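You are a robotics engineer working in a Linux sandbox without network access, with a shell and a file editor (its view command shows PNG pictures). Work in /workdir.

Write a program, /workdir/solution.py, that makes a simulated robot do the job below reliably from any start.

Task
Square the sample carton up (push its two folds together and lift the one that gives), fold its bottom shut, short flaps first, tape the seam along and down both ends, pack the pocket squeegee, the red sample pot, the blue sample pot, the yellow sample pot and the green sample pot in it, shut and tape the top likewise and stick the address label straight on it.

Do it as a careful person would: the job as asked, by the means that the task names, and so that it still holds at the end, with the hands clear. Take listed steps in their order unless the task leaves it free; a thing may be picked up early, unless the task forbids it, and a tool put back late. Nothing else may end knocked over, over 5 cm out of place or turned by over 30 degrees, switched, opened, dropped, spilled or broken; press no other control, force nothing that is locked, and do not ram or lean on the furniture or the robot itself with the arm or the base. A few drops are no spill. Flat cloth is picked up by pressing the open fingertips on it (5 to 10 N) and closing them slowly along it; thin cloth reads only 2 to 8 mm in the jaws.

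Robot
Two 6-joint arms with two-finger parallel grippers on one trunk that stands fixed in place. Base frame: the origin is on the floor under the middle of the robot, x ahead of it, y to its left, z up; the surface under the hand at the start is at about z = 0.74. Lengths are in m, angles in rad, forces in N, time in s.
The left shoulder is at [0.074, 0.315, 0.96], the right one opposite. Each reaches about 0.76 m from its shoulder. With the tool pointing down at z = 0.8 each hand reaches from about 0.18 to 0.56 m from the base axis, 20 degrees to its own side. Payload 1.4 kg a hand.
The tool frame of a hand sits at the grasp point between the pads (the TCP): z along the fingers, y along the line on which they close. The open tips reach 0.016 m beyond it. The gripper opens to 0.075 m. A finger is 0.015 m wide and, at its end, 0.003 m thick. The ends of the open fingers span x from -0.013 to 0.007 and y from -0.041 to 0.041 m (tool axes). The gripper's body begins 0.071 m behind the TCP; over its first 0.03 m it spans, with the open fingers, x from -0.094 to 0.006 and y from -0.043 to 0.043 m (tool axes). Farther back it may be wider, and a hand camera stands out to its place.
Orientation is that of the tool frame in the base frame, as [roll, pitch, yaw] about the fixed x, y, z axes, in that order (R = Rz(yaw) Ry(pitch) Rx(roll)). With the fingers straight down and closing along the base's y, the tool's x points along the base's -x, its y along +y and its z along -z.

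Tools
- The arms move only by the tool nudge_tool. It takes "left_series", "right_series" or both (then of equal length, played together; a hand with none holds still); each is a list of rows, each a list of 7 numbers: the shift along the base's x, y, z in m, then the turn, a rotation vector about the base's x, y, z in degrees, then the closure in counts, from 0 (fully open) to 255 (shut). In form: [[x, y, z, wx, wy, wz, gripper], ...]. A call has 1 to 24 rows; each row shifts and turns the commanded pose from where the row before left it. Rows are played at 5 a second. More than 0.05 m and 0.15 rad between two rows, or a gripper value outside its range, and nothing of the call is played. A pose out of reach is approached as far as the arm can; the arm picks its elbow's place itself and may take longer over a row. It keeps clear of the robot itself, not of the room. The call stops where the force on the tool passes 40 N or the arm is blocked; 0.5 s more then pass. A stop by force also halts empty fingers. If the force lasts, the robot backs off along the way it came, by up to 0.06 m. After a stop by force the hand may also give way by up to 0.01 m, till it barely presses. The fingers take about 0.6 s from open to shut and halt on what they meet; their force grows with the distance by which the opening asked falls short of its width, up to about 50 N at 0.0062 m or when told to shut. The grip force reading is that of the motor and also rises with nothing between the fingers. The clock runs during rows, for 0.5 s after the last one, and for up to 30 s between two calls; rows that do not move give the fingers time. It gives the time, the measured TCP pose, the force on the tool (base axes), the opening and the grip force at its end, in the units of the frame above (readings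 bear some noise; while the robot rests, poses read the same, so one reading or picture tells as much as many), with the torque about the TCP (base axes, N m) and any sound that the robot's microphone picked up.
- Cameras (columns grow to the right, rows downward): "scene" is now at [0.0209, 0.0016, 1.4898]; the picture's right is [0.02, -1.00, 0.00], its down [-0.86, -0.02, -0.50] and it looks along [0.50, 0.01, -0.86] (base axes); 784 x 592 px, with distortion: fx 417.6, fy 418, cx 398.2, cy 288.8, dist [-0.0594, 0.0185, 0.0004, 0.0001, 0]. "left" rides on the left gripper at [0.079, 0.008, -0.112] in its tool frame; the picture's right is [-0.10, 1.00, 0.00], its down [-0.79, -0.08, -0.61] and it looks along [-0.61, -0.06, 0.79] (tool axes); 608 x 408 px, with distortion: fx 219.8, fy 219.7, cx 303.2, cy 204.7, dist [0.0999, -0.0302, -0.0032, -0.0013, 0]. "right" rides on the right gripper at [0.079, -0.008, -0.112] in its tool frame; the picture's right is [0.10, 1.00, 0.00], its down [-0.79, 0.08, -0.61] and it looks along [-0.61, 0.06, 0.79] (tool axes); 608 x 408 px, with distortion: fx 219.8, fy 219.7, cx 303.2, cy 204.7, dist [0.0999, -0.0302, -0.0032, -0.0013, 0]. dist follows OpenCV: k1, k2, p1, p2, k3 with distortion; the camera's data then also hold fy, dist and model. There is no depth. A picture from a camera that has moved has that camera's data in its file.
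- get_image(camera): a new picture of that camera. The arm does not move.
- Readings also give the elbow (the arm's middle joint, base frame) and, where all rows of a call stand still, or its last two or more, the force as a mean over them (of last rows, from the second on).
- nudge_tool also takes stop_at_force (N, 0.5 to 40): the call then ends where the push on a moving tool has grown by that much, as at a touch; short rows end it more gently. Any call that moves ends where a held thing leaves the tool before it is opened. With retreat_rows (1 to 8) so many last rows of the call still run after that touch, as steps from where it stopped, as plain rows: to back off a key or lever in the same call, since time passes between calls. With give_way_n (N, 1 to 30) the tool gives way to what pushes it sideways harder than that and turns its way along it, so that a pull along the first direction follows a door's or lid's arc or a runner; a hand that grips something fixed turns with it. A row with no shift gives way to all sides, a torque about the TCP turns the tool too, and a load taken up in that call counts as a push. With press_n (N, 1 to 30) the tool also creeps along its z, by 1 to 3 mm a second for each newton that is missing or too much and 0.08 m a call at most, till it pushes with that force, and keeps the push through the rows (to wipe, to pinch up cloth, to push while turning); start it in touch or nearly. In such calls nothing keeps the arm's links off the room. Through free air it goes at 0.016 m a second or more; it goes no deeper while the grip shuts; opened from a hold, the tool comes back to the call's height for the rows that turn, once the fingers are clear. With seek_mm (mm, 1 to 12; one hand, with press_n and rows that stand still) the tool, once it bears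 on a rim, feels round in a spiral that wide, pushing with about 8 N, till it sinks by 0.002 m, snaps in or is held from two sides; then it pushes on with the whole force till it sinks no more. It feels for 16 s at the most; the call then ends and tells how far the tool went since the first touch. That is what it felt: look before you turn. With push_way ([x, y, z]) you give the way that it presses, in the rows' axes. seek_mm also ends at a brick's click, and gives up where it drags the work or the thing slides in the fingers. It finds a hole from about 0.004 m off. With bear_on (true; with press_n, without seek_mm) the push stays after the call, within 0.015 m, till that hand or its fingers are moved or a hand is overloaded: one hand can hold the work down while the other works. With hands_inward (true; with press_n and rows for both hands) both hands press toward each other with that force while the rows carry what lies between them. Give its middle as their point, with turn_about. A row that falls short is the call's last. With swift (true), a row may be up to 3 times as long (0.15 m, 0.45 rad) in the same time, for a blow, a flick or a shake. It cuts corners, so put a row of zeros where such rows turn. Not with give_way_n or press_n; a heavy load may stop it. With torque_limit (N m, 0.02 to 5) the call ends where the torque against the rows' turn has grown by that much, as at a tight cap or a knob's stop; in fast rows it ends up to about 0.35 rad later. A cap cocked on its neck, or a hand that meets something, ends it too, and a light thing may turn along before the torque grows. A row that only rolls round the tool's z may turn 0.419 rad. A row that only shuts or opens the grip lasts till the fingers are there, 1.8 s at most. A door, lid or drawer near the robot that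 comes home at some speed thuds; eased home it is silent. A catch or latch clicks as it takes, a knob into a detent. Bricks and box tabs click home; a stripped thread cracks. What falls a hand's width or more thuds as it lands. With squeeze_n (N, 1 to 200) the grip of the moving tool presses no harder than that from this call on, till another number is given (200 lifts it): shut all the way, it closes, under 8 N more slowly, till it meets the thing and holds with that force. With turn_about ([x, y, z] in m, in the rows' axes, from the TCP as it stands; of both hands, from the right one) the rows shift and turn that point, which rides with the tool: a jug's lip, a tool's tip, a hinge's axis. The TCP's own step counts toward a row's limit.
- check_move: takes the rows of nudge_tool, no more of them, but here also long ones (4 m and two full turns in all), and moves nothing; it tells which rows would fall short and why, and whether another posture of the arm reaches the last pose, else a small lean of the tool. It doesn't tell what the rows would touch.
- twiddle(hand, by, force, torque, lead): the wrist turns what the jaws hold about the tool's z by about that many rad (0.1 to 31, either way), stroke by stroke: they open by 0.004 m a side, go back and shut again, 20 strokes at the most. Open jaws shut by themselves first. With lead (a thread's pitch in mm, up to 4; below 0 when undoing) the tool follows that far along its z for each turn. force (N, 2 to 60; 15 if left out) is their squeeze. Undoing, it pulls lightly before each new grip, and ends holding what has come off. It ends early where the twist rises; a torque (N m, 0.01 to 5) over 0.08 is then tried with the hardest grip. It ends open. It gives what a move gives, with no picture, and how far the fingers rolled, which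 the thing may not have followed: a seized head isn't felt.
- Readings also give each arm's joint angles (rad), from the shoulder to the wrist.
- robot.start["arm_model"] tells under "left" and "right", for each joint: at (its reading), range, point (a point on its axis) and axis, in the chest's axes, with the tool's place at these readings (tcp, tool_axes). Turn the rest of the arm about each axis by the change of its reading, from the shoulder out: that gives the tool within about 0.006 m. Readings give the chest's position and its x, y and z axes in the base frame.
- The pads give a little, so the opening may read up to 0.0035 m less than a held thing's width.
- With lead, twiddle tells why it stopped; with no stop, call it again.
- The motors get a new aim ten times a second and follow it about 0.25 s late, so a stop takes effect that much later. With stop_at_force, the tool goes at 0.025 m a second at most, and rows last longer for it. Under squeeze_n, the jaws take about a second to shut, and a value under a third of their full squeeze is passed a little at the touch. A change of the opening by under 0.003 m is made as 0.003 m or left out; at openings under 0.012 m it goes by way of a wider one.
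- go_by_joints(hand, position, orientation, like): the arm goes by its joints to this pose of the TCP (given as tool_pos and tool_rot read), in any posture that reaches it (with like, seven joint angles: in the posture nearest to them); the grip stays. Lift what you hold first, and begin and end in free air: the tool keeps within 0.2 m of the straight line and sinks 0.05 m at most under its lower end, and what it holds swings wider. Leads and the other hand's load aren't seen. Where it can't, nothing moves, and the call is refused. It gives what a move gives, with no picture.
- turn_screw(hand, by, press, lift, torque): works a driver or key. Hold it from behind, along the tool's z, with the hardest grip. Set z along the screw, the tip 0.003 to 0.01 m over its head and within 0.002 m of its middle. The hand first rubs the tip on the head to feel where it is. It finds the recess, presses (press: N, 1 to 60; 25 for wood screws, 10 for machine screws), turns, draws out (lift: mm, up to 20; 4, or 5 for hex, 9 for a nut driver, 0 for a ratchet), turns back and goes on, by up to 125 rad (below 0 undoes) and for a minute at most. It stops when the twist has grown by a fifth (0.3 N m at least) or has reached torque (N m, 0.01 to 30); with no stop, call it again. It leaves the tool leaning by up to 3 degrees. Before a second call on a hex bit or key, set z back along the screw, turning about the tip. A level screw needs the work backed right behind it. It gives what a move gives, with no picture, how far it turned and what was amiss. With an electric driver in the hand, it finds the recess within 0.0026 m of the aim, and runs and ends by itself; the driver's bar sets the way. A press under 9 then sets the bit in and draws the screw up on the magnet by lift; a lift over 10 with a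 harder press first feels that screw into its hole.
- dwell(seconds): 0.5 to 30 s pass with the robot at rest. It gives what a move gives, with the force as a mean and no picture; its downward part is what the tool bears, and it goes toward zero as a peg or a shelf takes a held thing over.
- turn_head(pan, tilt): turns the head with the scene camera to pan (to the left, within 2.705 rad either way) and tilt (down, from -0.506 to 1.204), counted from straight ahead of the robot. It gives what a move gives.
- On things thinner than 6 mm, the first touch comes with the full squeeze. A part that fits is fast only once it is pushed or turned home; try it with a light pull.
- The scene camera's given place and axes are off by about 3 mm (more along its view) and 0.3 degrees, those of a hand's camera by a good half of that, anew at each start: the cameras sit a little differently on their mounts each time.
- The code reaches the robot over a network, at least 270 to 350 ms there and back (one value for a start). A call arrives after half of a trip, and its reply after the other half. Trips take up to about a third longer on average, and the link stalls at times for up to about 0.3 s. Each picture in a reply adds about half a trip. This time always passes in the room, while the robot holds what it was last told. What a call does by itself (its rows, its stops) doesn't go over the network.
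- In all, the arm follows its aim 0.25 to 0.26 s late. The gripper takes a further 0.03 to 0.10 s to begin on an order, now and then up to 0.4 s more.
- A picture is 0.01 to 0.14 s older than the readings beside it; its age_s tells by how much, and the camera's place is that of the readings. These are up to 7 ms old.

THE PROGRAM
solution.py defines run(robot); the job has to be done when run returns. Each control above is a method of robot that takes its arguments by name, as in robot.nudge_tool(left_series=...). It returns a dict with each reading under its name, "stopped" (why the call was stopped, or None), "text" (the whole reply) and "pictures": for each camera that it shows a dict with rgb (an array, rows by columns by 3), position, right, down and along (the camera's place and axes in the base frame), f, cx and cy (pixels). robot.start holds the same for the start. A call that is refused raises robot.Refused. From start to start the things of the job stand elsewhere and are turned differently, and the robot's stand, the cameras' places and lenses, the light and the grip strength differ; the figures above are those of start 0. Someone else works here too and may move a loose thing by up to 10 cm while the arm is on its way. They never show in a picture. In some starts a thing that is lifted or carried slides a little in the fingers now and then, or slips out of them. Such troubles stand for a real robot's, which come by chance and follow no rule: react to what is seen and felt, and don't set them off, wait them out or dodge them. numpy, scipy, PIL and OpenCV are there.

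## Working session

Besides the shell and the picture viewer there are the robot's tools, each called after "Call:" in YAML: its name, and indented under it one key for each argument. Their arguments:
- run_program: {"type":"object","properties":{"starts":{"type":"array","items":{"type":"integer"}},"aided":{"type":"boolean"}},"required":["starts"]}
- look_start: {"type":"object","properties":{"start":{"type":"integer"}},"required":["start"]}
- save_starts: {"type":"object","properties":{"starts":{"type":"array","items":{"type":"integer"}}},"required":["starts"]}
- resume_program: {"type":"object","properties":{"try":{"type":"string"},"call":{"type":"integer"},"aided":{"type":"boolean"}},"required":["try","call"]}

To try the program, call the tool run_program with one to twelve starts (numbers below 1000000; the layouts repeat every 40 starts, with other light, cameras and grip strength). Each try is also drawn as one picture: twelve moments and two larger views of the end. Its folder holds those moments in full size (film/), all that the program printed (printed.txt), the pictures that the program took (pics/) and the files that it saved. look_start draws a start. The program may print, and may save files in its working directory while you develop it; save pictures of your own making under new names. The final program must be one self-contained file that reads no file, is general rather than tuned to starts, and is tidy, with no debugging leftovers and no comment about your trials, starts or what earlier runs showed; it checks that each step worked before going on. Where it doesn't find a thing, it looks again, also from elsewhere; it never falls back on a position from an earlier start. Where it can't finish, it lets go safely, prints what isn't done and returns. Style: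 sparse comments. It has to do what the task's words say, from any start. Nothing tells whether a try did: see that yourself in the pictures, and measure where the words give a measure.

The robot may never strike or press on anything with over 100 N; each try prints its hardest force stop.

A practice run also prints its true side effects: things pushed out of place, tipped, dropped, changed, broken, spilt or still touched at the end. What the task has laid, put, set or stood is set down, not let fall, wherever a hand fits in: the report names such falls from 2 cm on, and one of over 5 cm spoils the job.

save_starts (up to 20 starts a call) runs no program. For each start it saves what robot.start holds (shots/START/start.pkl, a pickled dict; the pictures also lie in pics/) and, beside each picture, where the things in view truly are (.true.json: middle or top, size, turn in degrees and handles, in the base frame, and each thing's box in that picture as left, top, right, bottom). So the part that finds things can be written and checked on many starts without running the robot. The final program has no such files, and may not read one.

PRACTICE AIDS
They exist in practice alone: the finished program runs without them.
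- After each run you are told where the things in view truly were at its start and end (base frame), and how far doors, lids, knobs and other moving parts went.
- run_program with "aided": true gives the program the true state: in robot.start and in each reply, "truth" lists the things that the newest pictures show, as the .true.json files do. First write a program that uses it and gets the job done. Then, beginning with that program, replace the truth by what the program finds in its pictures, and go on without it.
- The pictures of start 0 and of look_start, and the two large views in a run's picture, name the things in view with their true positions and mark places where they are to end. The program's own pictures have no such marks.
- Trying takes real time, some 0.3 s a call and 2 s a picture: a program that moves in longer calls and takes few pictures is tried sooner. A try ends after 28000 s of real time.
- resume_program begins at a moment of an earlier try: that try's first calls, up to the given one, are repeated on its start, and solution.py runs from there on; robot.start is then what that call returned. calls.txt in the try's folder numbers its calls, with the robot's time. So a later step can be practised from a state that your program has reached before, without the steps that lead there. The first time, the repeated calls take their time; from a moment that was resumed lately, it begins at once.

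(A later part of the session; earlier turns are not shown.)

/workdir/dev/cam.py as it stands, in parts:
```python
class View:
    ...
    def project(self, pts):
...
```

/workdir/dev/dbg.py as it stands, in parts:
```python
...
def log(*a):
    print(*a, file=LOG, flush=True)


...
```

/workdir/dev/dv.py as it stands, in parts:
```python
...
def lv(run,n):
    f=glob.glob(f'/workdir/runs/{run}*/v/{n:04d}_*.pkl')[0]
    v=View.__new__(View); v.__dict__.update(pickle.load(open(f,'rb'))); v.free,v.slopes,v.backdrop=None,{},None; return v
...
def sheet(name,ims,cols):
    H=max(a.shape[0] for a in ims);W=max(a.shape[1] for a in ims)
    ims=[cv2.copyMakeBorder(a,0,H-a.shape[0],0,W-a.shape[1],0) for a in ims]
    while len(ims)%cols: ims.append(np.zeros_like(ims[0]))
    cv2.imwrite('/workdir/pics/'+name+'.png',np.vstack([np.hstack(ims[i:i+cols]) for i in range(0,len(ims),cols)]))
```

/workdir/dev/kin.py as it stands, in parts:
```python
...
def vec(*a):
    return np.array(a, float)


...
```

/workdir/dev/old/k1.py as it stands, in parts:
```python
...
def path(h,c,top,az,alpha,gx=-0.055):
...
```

Call:
run_program:
  starts: [16,5,2,8]
  aided: true

```text
start 16: the program ran to its end; ended at 1863 s after 853 calls; force stops 0; side effects: none; picture: runs/067_start16/film.png
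truly, at the start (base frame, m): sample carton middle [0.407, -0.03, 0.742], turned -85.0 degrees; pocket squeegee middle [0.456, 0.258, 0.755], turned 105.0 degrees; sample carton inside top [0.363, -0.034, 0.818], turned -85.0 degrees; red sample pot middle [0.387, 0.2, 0.765], turned 90.0 degrees; blue sample pot middle [0.37, 0.285, 0.765], turned 99.0 degrees; yellow sample pot middle [0.304, 0.183, 0.765], turned 108.0 degrees; green sample pot middle [0.287, 0.268, 0.765], turned 117.0 degrees; address label middle [0.483, -0.394, 0.815], turned -91.0 degrees; sample carton front bottom flap middle [0.319, -0.038, 0.742], turned to 0.0 degrees (shut 90.0, open 0.0); sample carton left bottom flap middle [0.32, -0.007, 0.748], turned to 0.0 degrees (shut 90.0, open 0.0); sample carton back bottom flap middle [0.331, -0.187, 0.751], turned to 0.0 degrees (shut 90.0, open 0.0); goods tray middle [0.379, 0.243, 0.746], turned 102.0 degrees; sample carton left wall middle [0.405, 0.0, 0.748], turned to 2.0 degrees (shut 90.0, open 0.0); sample carton back wall middle [0.419, -0.18, 0.751], turned to 178.0 degrees (shut 90.0, open 0.0); sample carton left top flap middle [0.49, 0.006, 0.748], turned to 0.0 degrees (shut 90.0, open 0.0); sample carton front top flap middle [0.496, -0.023, 0.742], turned to 0.0 degrees (shut 90.0, open 0.0)
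truly, at the end (base frame, m): sample carton middle [0.485, -0.063, 0.792], turned -93.0 degrees; address label middle [0.377, -0.063, 0.845], turned -2.0 degrees; red tape gun middle [0.413, -0.553, 0.769], turned 14.0 degrees; label feeder middle [0.51, -0.394, 0.777], turned -91.0 degrees; goods tray middle [0.378, 0.242, 0.746], turned 102.0 degrees; sample carton right wall middle [0.403, -0.169, 0.792], turned to 87.5 degrees (shut 90.0, open 0.0); sample carton right top flap middle [0.403, -0.131, 0.839], turned to 89.9 degrees (shut 90.0, open 0.0)
truly, parts that move: sample carton front bottom flap turns from 90 (shut) to 0 (open) degrees: 0 at the start, -0.5 to 90.3 on the way, 90 at the end; sample carton left bottom flap turns from 90 (shut) to 0 (open) degrees: 0 at the start, 0 to 150.3 on the way, 89.7 at the end; sample carton back bottom flap turns from 90 (shut) to 0 (open) degrees: 0 at the start, -0.8 to 90.4 on the way, 90.2 at the end; sample carton left wall turns from 90 (shut) to 0 (open) degrees: 2 at the start, 2 to 135 on the way, 87.5 at the end; sample carton back wall turns from 90 (shut) to 0 (open) degrees: 178 at the start, 45 to 178 on the way, 92.5 at the end; sample carton left top flap turns from 90 (shut) to 0 (open) degrees: 0 at the start, -46.9 to 152 on the way, 92.2 at the end; sample carton front top flap turns from 90 (shut) to 0 (open) degrees: 0 at the start, -1.8 to 90.4 on the way, 90.2 at the end; sample carton back top flap turns from 90 (shut) to 0 (open) degrees: 0 at the start, 0 to 90.3 on the way, 90.2 at the end

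start 5: the program ran to its end; ended at 1541 s after 719 calls; force stops 0; side effects: none; picture: runs/067_start5/film.png
truly, at the start (base frame, m): sample carton middle [0.49, 0.011, 0.742], turned -81.0 degrees; pocket squeegee middle [0.65, 0.386, 0.755], turned 128.0 degrees; sample carton inside top [0.446, 0.004, 0.818], turned -81.0 degrees; red sample pot middle [0.609, 0.306, 0.765], turned 113.0 degrees; blue sample pot middle [0.56, 0.377, 0.765], turned 122.0 degrees; yellow sample pot middle [0.539, 0.258, 0.765], turned 131.0 degrees; green sample pot middle [0.49, 0.328, 0.765], turned 140.0 degrees; address label middle [0.602, -0.334, 0.815], turned -89.0 degrees; sample carton left bottom flap middle [0.402, 0.028, 0.748], turned to 0.0 degrees (shut 90.0, open 0.0); sample carton front bottom flap middle [0.402, -0.003, 0.742], turned to 0.0 degrees (shut 90.0, open 0.0); sample carton back bottom flap middle [0.425, -0.151, 0.751], turned to 0.0 degrees (shut 90.0, open 0.0); sample carton left wall middle [0.485, 0.041, 0.748], turned to 2.0 degrees (shut 90.0, open 0.0); sample carton back wall middle [0.513, -0.137, 0.751], turned to 178.0 degrees (shut 90.0, open 0.0); sample carton left top flap middle [0.569, 0.053, 0.748], turned to 0.0 degrees (shut 90.0, open 0.0); sample carton front top flap middle [0.578, 0.024, 0.742], turned to 0.0 degrees (shut 90.0, open 0.0); sample carton back top flap middle [0.601, -0.124, 0.751], turned to 0.0 degrees (shut 90.0, open 0.0)
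truly, at the end (base frame, m): sample carton middle [0.503, 0.062, 0.792], turned -79.0 degrees; pocket squeegee middle [0.425, 0.06, 0.758], turned 113.0 degrees; red sample pot middle [0.662, 0.294, 0.765], turned 141.0 degrees; blue sample pot middle [0.595, 0.367, 0.765], turned 121.0 degrees; yellow sample pot middle [0.618, 0.262, 0.765], turned 122.0 degrees; green sample pot middle [0.524, 0.32, 0.765], turned 139.0 degrees; address label middle [0.602, -0.334, 0.815], turned -89.0 degrees; red tape gun middle [0.51, -0.525, 0.769], turned 29.0 degrees; sample carton left top flap middle [0.405, 0.162, 0.875], turned to -19.7 degrees (shut 90.0, open 0.0); sample carton left wall middle [0.408, 0.149, 0.792], turned to 87.4 degrees (shut 90.0, open 0.0)
truly, parts that move: sample carton left bottom flap turns from 90 (shut) to 0 (open) degrees: 0 at the start, 0 to 150 on the way, 89.9 at the end; sample carton front bottom flap turns from 90 (shut) to 0 (open) degrees: 0 at the start, -1.5 to 90.4 on the way, 90.2 at the end; sample carton back bottom flap turns from 90 (shut) to 0 (open) degrees: 0 at the start, -1.5 to 90.4 on the way, 90.2 at the end; sample carton left wall turns from 90 (shut) to 0 (open) degrees: 2 at the start, 2 to 135 on the way, 87.4 at the end; sample carton back wall turns from 90 (shut) to 0 (open) degrees: 178 at the start, 45 to 178 on the way, 92.6 at the end; sample carton left top flap turns from 90 (shut) to 0 (open) degrees: 0 at the start, -47.8 to 2 on the way, -19.7 at the end; sample carton front top flap turns from 90 (shut) to 0 (open) degrees: 0 at the start, -1.6 to 2.6 on the way, 0.8 at the end; sample carton back top flap turns from 90 (shut) to 0 (open) degrees: 0 at the start, -0.3 to 3.6 on the way, 0.9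 at the end

start 2: the program ran to its end; ended at 2568 s after 1063 calls; force stops 0; side effects: none; picture: runs/067_start2/film.png
truly, at the start (base frame, m): sample carton middle [0.342, 0.01, 0.742], turned -101.0 degrees; pocket squeegee middle [0.424, 0.354, 0.755], turned 111.0 degrees; sample carton inside top [0.298, 0.019, 0.818], turned -101.0 degrees; red sample pot middle [0.362, 0.289, 0.765], turned 96.0 degrees; blue sample pot middle [0.336, 0.371, 0.765], turned 105.0 degrees; yellow sample pot middle [0.281, 0.263, 0.765], turned 114.0 degrees; green sample pot middle [0.255, 0.345, 0.765], turned 123.0 degrees; address label middle [0.446, -0.339, 0.815], turned -94.0 degrees; red tape gun middle [0.373, -0.499, 0.769], turned 6.0 degrees; label feeder middle [0.472, -0.34, 0.777], turned -94.0 degrees; goods tray middle [0.349, 0.33, 0.746], turned 108.0 degrees; sample carton right wall middle [0.307, -0.167, 0.744], turned to 2.0 degrees (shut 90.0, open 0.0); sample carton right top flap middle [0.39, -0.183, 0.744], turned to -0.0 degrees (shut 90.0, open 0.0); sample carton back wall middle [0.313, -0.137, 0.751], turned to 178.0 degrees (shut 90.0, open 0.0); sample carton back top flap middle [0.4, -0.154, 0.751], turned to 0.0 degrees (shut 90.0, open 0.0); sample carton right bottom flap middle [0.224, -0.15, 0.744], turned to -0.0 degrees (shut 90.0, open 0.0)
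truly, at the end (base frame, m): sample carton middle [0.49, -0.059, 0.792], turned -91.0 degrees; yellow sample pot middle [0.459, -0.139, 0.768], turned 103.0 degrees; address label middle [0.386, -0.064, 0.846], turned 0.0 degrees; red tape gun middle [0.379, -0.503, 0.769], turned 15.0 degrees; goods tray middle [0.349, 0.33, 0.746], turned 108.0 degrees; label feeder middle [0.472, -0.34, 0.777], turned -94.0 degrees; sample carton right wall middle [0.412, -0.169, 0.792], turned to 87.5 degrees (shut 90.0, open 0.0); sample carton right top flap middle [0.411, -0.131, 0.839], turned to 89.9 degrees (shut 90.0, open 0.0)
truly, parts that move: sample carton right wall turns from 90 (shut) to 0 (open) degrees: 2 at the start, 2 to 135 on the way, 87.5 at the end; sample carton right top flap turns from 90 (shut) to 0 (open) degrees: -0 at the start, -45.3 to 130 on the way, 89.9 at the end; sample carton back wall turns from 90 (shut) to 0 (open) degrees: 178 at the start, 45 to 178 on the way, 92.5 at the end; sample carton back top flap turns from 90 (shut) to 0 (open) degrees: 0 at the start, -5.8 to 90.3 on the way, 90.2 at the end; sample carton right bottom flap turns from 90 (shut) to 0 (open) degrees: -0 at the start, -0 to 151 on the way, 89.7 at the end; sample carton left wall turns from 90 (shut) to 0 (open) degrees: 2 at the start, 2 to 135 on the way, 87.5 at the end; sample carton left bottom flap turns from 90 (shut) to 0 (open) degrees: 0 at the start, 0 to 151.6 on the way, 89.7 at the end; sample carton front bottom flap turns from 90 (shut) to 0 (open) degrees: 0 at the start, -1.7 to 90.4 on the way, 90 at the end

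start 8: the program ran to its end; ended at 2523 s after 1169 calls; force stops 0; side effects: none; picture: runs/067_start8/film.png
truly, at the start (base frame, m): sample carton middle [0.542, -0.137, 0.742], turned -93.0 degrees; pocket squeegee middle [0.519, 0.109, 0.755], turned 16.0 degrees; sample carton inside top [0.497, -0.134, 0.818], turned -93.0 degrees; red sample pot middle [0.459, 0.176, 0.765], turned 1.0 degrees; blue sample pot middle [0.543, 0.196, 0.765], turned 10.0 degrees; yellow sample pot middle [0.439, 0.259, 0.765], turned 19.0 degrees; green sample pot middle [0.523, 0.279, 0.765], turned 28.0 degrees; address label middle [0.684, -0.45, 0.815], turned -90.0 degrees; sample carton left bottom flap middle [0.459, -0.102, 0.748], turned to 0.0 degrees (shut 90.0, open 0.0); sample carton front bottom flap middle [0.453, -0.132, 0.742], turned to 0.0 degrees (shut 90.0, open 0.0); sample carton back bottom flap middle [0.445, -0.282, 0.751], turned to 0.0 degrees (shut 90.0, open 0.0); sample carton left wall middle [0.544, -0.107, 0.748], turned to 2.0 degrees (shut 90.0, open 0.0); sample carton back wall middle [0.533, -0.287, 0.751], turned to 178.0 degrees (shut 90.0, open 0.0); sample carton left top flap middle [0.628, -0.112, 0.748], turned to 0.0 degrees (shut 90.0, open 0.0); sample carton front top flap middle [0.631, -0.142, 0.742], turned to 0.0 degrees (shut 90.0, open 0.0); goods tray middle [0.501, 0.186, 0.746], turned 13.0 degrees
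truly, at the end (base frame, m): sample carton middle [0.53, -0.093, 0.792], turned -93.0 degrees; yellow sample pot middle [0.491, -0.17, 0.768], turned -47.0 degrees; green sample pot middle [0.419, -0.168, 0.768], turned -58.0 degrees; address label middle [0.422, -0.091, 0.845], turned -2.0 degrees; red tape gun middle [0.548, -0.596, 0.769], turned 24.0 degrees; sample carton right wall middle [0.448, -0.199, 0.792], turned to 87.5 degrees (shut 90.0, open 0.0); sample carton right top flap middle [0.449, -0.161, 0.839], turned to 89.9 degrees (shut 90.0, open 0.0)
truly, parts that move: sample carton left bottom flap turns from 90 (shut) to 0 (open) degrees: 0 at the start, 0 to 149.9 on the way, 89.7 at the end; sample carton front bottom flap turns from 90 (shut) to 0 (open) degrees: 0 at the start, 0 to 90.4 on the way, 90 at the end; sample carton back bottom flap turns from 90 (shut) to 0 (open) degrees: 0 at the start, 0 to 90.4 on the way, 90 at the end; sample carton left wall turns from 90 (shut) to 0 (open) degrees: 2 at the start, 2 to 135 on the way, 87.5 at the end; sample carton back wall turns from 90 (shut) to 0 (open) degrees: 178 at the start, 45 to 178 on the way, 92.5 at the end; sample carton left top flap turns from 90 (shut) to 0 (open) degrees: 0 at the start, -47.5 to 150.2 on the way, 91 at the end; sample carton front top flap turns from 90 (shut) to 0 (open) degrees: 0 at the start, -0.7 to 90.4 on the way, 90.2 at the end; sample carton back top flap turns from 90 (shut) to 0 (open) degrees: 0 at the start, -1.8 to 90.4 on the way, 90.2 at the end
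```

```bash
cd /workdir; for r in $(ls -d runs/* | tail -4); do echo $r; grep "==\|\*\*" $r/log.txt | cut -c1-150 | tail -4; done
```

```text
runs/067_start16
== 14 fold the long top flaps call 623 t=1381 real 1433
== 15 tape the top call 696 t=1556 real 1657
== 16 stick the label on call 798 t=1752 real 2003
== end call 853 t=1862 real 2177
runs/067_start2
== 15 tape the top call 888 t=2218 real 2588
== 16 stick the label on call 993 t=2423 real 2924
  ** #1017 TROUBLE not found: feeder search<peel<label<attempt
== end call 1063 t=2567 real 3129
runs/067_start5
  ** #688 TROUBLE not found: red search<pack<attempt
  ** #703 TROUBLE not found: red search<pack<attempt
  ** #718 TROUBLE not found: red search<pack<attempt
    r = f(*a, **k)
runs/067_start8
== 14 fold the long top flaps call 874 t=1885 real 2079
== 15 tape the top call 1007 t=2203 real 2468
== 16 stick the label on call 1115 t=2410 real 2823
== end call 1169 t=2522 real 2994
```

```bash
cd /workdir; cat > dev/lg.sh <<'EOF'
#!/bin/bash
# lg.sh run_start first_step last_step : compact log
awk -v a=$2 -v b=${3:-$2} '/^== [0-9]/{s=$2+0} s>=a&&s<=b' /workdir/runs/$1/log.txt | sed 's/see_carton/see/; s/ real [0-9]*//; s/ b[wb]=9[0-9]//g; s/ [Flr]b=\(89\|90\|91\)//g; s/\[ */[/g; s/  */ /g; s/ nudge_tool//; s/ hand out of reach, approached as far as the arm can//' | cut -c1-${W:-150}
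EOF
chmod +x dev/lg.sh; dev/lg.sh 067_start5 0 16
```

```text
== 0 look round call 0 t=0
 search red [606 306 0.0] err [-3 -0 -0.0]; blue [557 376 0.0] err [-3 -1 -0.0]; yellow [536 258 0.0] err [-3 -0 -0.0]; green [488 328 0.0] err [-2 0 
 search feeder [602 -332 -90.1] err [-0 2 -1.1]; gun [504 -516 13.2] err [1 3 2.2]
 #46 see [499 -62 -81.0 2.0 0 0 0 0] 1.06 | T 
 edge 0.28 poster [array([0.765, -0.084, 0.87 ])]
== 1 square the carton call 46 t=109
 #68 see [408 -116 -86.9 2.0 0 0 0 0] 1.06 | T bw=178
 #85 see [400 -121 -90.9 2.0 0 0 0 0] 1.06 | T bw=178
 arranged [400 -121 -90.9] need 11 stand 32 clamp 79
 #106 see [417 -108 -86.3 1.5 0 0 0 0] 0.77 | T bw=176
 #124 see [392 -119 -94.6 2.0 0 0 0 0] 1.06 | T bw=178
 arranged [392 -119 -94.6] need 29 stand 29 clamp 65
 #142 see [395 -113 -94.3 13.0 0 0 0 0] 0.74 | T bw=167
 #166 see [396 -69 -95.0 65.3 0 0 0 0] 0.81 | T [400 -71 812] -94.6 bw=114
 #190 look [408 14 796] -95.7 bw=45 lw=135 rw=135
 #195 see [389 -66 -94.6 92.1 0 0 0 0] 0.86 | T rw=93
 #205 look lw=89
 #210 see [390 -67 -94.6 91.3 0 0 0 0] 0.85 | T rw=92
== 2 turn it bottom up call 210 t=470
 arranged [390 -67 -94.6] need 12 stand 27 clamp 62
 #222 see [425 -3 -91.9 91.3 0 0 0 0] 0.67 | T rw=86
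== 3 fold the short bottom flaps call 222 t=502
 arranged [425 -3 -91.9] need 34 stand 25 clamp 87
 #231 look [424 -2 866] -3.0 lb=150 lw=88 rb=149
 #236 see [423 2 -91.4 91.3 0 3 0 17] 0.55 NOT FOUND | T 
 #238 see [422 -1 -95.0 91.3 0 97 0 90] 0.63 | T 
== 4 fold the long bottom flaps call 238 t=567
 #252 see [413 -82 -47.8 91.3 0 88 0 88] 0.66 | T
 #266 see [414 -80 -49.5 91.3 0 88 0 88] 0.63 | T
 arranged [414 -80 -49.5] need 8 stand 20 clamp 20
 !! #269 descend<begin<fold_far right margin 0.00 at 2/3 j4
 !! #270 descend<begin<fold_far right margin 0.00 at 0/1 j4
 !! #271 descend<begin<fold_far right margin 0.00 at 0/1 j4
 #288 look [414 -81 867] 39.5 bt=2 lw=87 rb=121
 !! #292 rise<finish<fold_long right margin 0.02 at 0/3 j4
 #294 see [412 -82 -48.1 91.3 1 88 51 88] 0.68 | T rb=94
 #308 see [414 -80 -49.6 91.3 1 88 51 88] 0.69 | T
 arranged [414 -80 -49.6] need 9 stand 20 clamp 20
 #334 look [414 -80 866] 40.2 Ft=2 lw=89
 #339 see [412 -81 -48.8 91.3 62 88 53 88] 0.73 | T Fb=53 Ft=2
== 5 tape the bottom call 339 t=810
 arranged [412 -81 -48.8] need 9 stand 18 clamp 19
 #348 hover gun [509 -521 11.2] err [-6 -1 0.2] [1.0]
 #367 hover gun [527 -525 29.2] err [1 -3 0.2] [0.93]
 #370 see [412 -81 -48.9 91.3 62 88 53 88] 0.70 | T
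 #373 still_there 0.81
 #383 see [417 -80 -49.3 91.3 90 88 90 88] 0.79 | T [416 -79 866] 39.7 bt=2 lw=87
 ** #424 TROUBLE the tape does not stick start_tape<tape<attempt
 #439 see [415 -81 -48.4 91.3 71 88 53 88] 0.74 | T Fb=53
 arranged [415 -81 -48.4] need 11 stand 20 clamp 17
 #449 hover gun [519 -524 29.1] err [1 -1 0.1] [0.91]
 #452 see [414 -80 -48.9 91.3 71 88 53 88] 0.72 | T
 #465 see [417 -79 -49.2 91.3 90 88 90 88] 0.81 | T [416 -78 866] 39.2 bt=2 lw=87
 #513 ['heard: snap']
 #530 see [415 -82 -48.6 91.3 90 88 90 88] 0.65 | T Ft=2 rw=87
 taped 1.0
 taped 1.0
== 6 stand it upright call 530 t=1144
 #544 see [417 -56 -88.8 91.3 90 90 90 90] 0.65 | T rw=87
 arranged [417 -56 -88.8] need 37 stand 21 clamp 82
 #556 see [412 -53 -89.9 91.3 0 0 0 0] 0.80 | T rw=87
 arranged [412 -53 -89.9] need 11 stand 38 clamp 76
 #569 see [416 -63 -90.9 91.3 0 0 0 0] 0.70 | T rw=87
== 7 open its top call 569 t=1234
 arranged [416 -63 -90.9] need 24 stand 21 clamp 76
 #581 see [414 -61 -88.9 91.3 0 -27 0 -24] 0.69 | T rt=-26 rw=87
== 8 pack the squeegee call 581 t=1264
 #593 see [428 47 -77.6 91.3 0 -27 0 -24] 0.65 | T lt=-20 lw=87
 arranged [428 47 -77.6] need 23 stand 27 clamp 52
 grip squeegee [-55. 11. 26.] room 6
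 !! #597 descend<hover<pick left margin -0.10 at 0/3 j3
 !! #598 descend<hover<pick left margin -0.10 at 0/1 j3
 !! #599 descend<hover<pick left margin -0.10 at 0/1 j3
 !! #600 descend<hover<pick left margin -0.10 at 0/1 j3
 !! #601 descend<hover<pick left margin -0.10 at 0/1 j3
 !! #602 descend<hover<pick left margin -0.10 at 0/1 j3
 #602 hover squeegee [668 380 127.9] err [0 3 2.9] [0.82]
 !! #604 rise<pick<pack left margin -0.01 at 1/3 j3
 search squeegee [672 376 129.1] err [-3 1 -1.9]
 grip squeegee [-50. 7. 39.] room 7
 !! #611 descend<hover<pick left margin -0.10 at 0/3 j3
 !! #612 descend<hover<pick left margin -0.10 at 0/1 j3
 !! #613 descend<hover<pick left margin -0.10 at 0/1 j3
 !! #614 descend<hover<pick left margin -0.10 at 0/1 j3
 !! #615 descend<hover<pick left margin -0.10 at 0/1 j3
 !! #616 descend<hover<pick left margin -0.10 at 0/1 j3
 #616 hover squeegee [691 375 132.6] err [20 3 4.6] [0.78]
 !! #618 rise<pick<pack left margin -0.04 at 0/3 j3
 grip squeegee [-11. 0. 7.] room 13
 #632 hover squeegee [394 256 170.4] err [-7 1 -0.6] [0.86]
 #650 see [428 47 -77.7 91.3 0 -27 0 -24] 0.65 | T lt=-20 lw=87
 put_in True {'s': '[-13 -0 758.0 0.0 191]'}
== 9 pack the red pot call 651 t=1408
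 arranged [428 47 -77.7] need 23 stand 27 clamp 52
 grip red [-7. 0. 11.] room 6
 !! #655 descend<hover<pick left margin -0.10 at 0/3 j3
 !! #656 descend<hover<pick left margin -0.10 at 0/1 j3
 !! #657 descend<hover<pick left margin -0.10 at 0/1 j3
 !! #658 descend<hover<pick left margin -0.10 at 0/1 j3
 !! #659 descend<hover<pick left margin -0.10 at 0/1 j3
 !! #660 descend<hover<pick left margin -0.10 at 0/1 j3
 #660 hover red [616 290 0.0] err [-17 4 -0.0] [0.69]
 !! #662 rise<pick<pack left margin -0.04 at 0/3 j3
 search red [637 289 0.0] err [-3 0 -0.0]
 grip red [-10. 0. 18.] room 7
 !! #669 descend<hover<pick left margin -0.10 at 0/3 j3
 !! #670 descend<hover<pick left margin -0.10 at 0/1 j3
 !! #671 descend<hover<pick left margin -0.10 at 0/1 j3
 !! #672 descend<hover<pick left margin -0.10 at 0/1 j3
 !! #673 descend<hover<pick left margin -0.10 at 0/1 j3
 !! #674 descend<hover<pick left margin -0.10 at 0/1 j3
 #674 hover red [654 290 0.0] err [13 1 -0.0] [0.96]
 !! #676 rise<pick<pack left margin 0.00 at 1/3 j3
 ** #688 TROUBLE not found: red search<pack<attempt
 #691 see [428 46 -77.2 91.3 0 -25 0 -18] 0.71 | T lt=-20 lw=87
 ** #703 TROUBLE not found: red search<pack<attempt
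 #706 see [428 46 -77.1 91.3 0 -25 0 -18] 0.71 | T lt=-20 lw=87
 ** #718 TROUBLE not found: red search<pack<attempt
Traceback (most recent call last):
 File "solution.py", line 2480, in run
 job.attempt(step)
 ~~~~~~~~~~~^^^^^^
 File "solution.py", line 2280, in attempt
 return step()
 File "solution.py", line 2290, in <lambda>
 + [(f'pack the {name}' + ' pot' * (name in POTS), lambda name=name: self.pack(name)) for name in SLOTS]
 ~~~~~~~~~^^^^^^
 File "solution.py", line 2170, in pack
 self.search('left', name)
 ~~~~~~~~~~~^^^^^^^^^^^^^^
 File "solution.py", line 2363, in _g
 r = f(*a, **k)
 File "solution.py", line 1423, in search
 raise Trouble('not found: ' + ', '.join(missing))
<run_path>.Trouble: not found: red
```

```bash
cd /workdir/dev; python3 - <<'EOF'
from dv import *
ims=[]
for s in (16,2,8):
    fs=sorted(glob.glob(f'../runs/067_start{s}/v/*scene.pkl'))
    for f in (fs[-2],fs[-1]):
        v=lv(f'067_start{s}',int(os.path.basename(f)[:4])); r,x=v.things['carton']
        c=v.project(vec(x[0],x[1],.84)[None])[0].astype(int)
        ims.append(cv2.resize(v.rgb[c[1]-75:c[1]+85,c[0]-110:c[0]+130,::-1],None,fx=2,fy=2,interpolation=cv2.INTER_CUBIC))
sheet('b',ims[::2]+ims[1::2],3)
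EOF
```

```text
(no output)
```

View /workdir/pics/b.png

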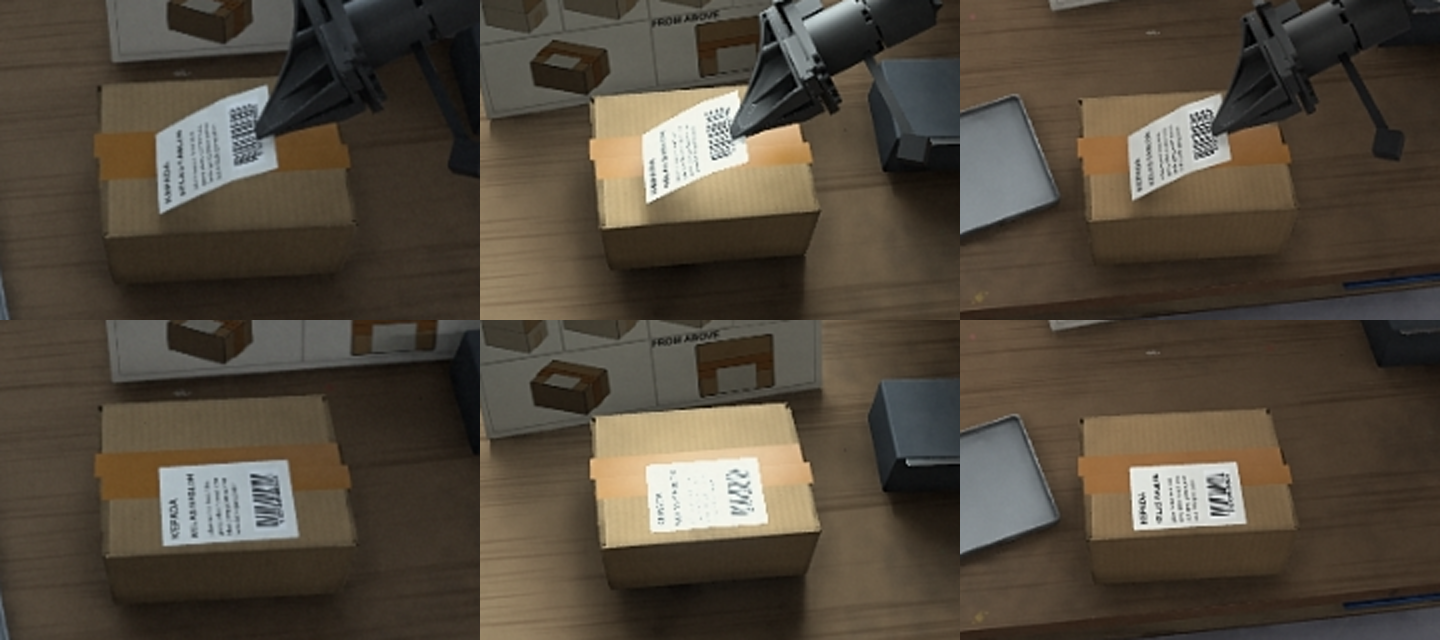

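```bash
cd /workdir/dev; wc -l *.py; cat build.sh; cat lg.sh
```

```text
   247 arms.py
    14 both.py
    16 c1.py
    38 cam.py
   184 dbg.py
    33 dv.py
    22 f1.py
     5 f10.py
     6 f11.py
    11 f12.py
     7 f13.py
    11 f14.py
     9 f15.py
     9 f16.py
    15 f2.py
    28 f3.py
     8 f4.py
     8 f5.py
    12 f6.py
    11 f7.py
     5 f8.py
    10 f9.py
   326 find.py
   652 job.py
    12 k1.py
    16 k2.py
    22 k3.py
    13 k4.py
    10 k5.py
   105 kin.py
    11 lay.py
    23 mont.py
     9 ov.py
    32 p1.py
    22 p2.py
    18 p3.py
     9 p4.py
    10 p5.py
    12 p6.py
   311 pack.py
   192 poses.py
   184 room.py
   247 see.py
    15 st.py
     2 sub.py
    11 x1.py
    21 x2.py
    10 zoom.py
  3004 total
#!/bin/bash
# build.sh [run step [stop]] : development build ; build.sh final
cd /workdir/dev; P="kin.py cam.py arms.py see.py find.py room.py poses.py job.py pack.py"
if [ "$1" = final ]; then cat $P > ../solution.py; else cat $P dbg.py > ../solution.py
[ -n "$2" ] && [ "$1" != - ] && { R=$(basename $(ls -d ../runs/$1* | head -1)); echo "RESUME = '$R', $2" >> ../solution.py; grep -h "^== $2 \|^== end" ../runs/$R/log.txt; }
[ -n "$3" ] && echo "STOP = $3" >> ../solution.py; [ -n "$4" ] && cat $4 >> ../solution.py; fi; python3 -m py_compile ../solution.py
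#!/bin/bash
# lg.sh run_start first_step last_step : compact log
awk -v a=$2 -v b=${3:-$2} '/^== [0-9]/{s=$2+0} s>=a&&s<=b' /workdir/runs/$1/log.txt | sed 's/see_carton/see/; s/ real [0-9]*//; s/ b[wb]=9[0-9]//g; s/ [Flr]b=\(89\|90\|91\)//g; s/\[ */[/g; s/  */ /g; s/ nudge_tool//; s/ hand out of reach, approached as far as the arm can//' | cut -c1-${W:-150}
```

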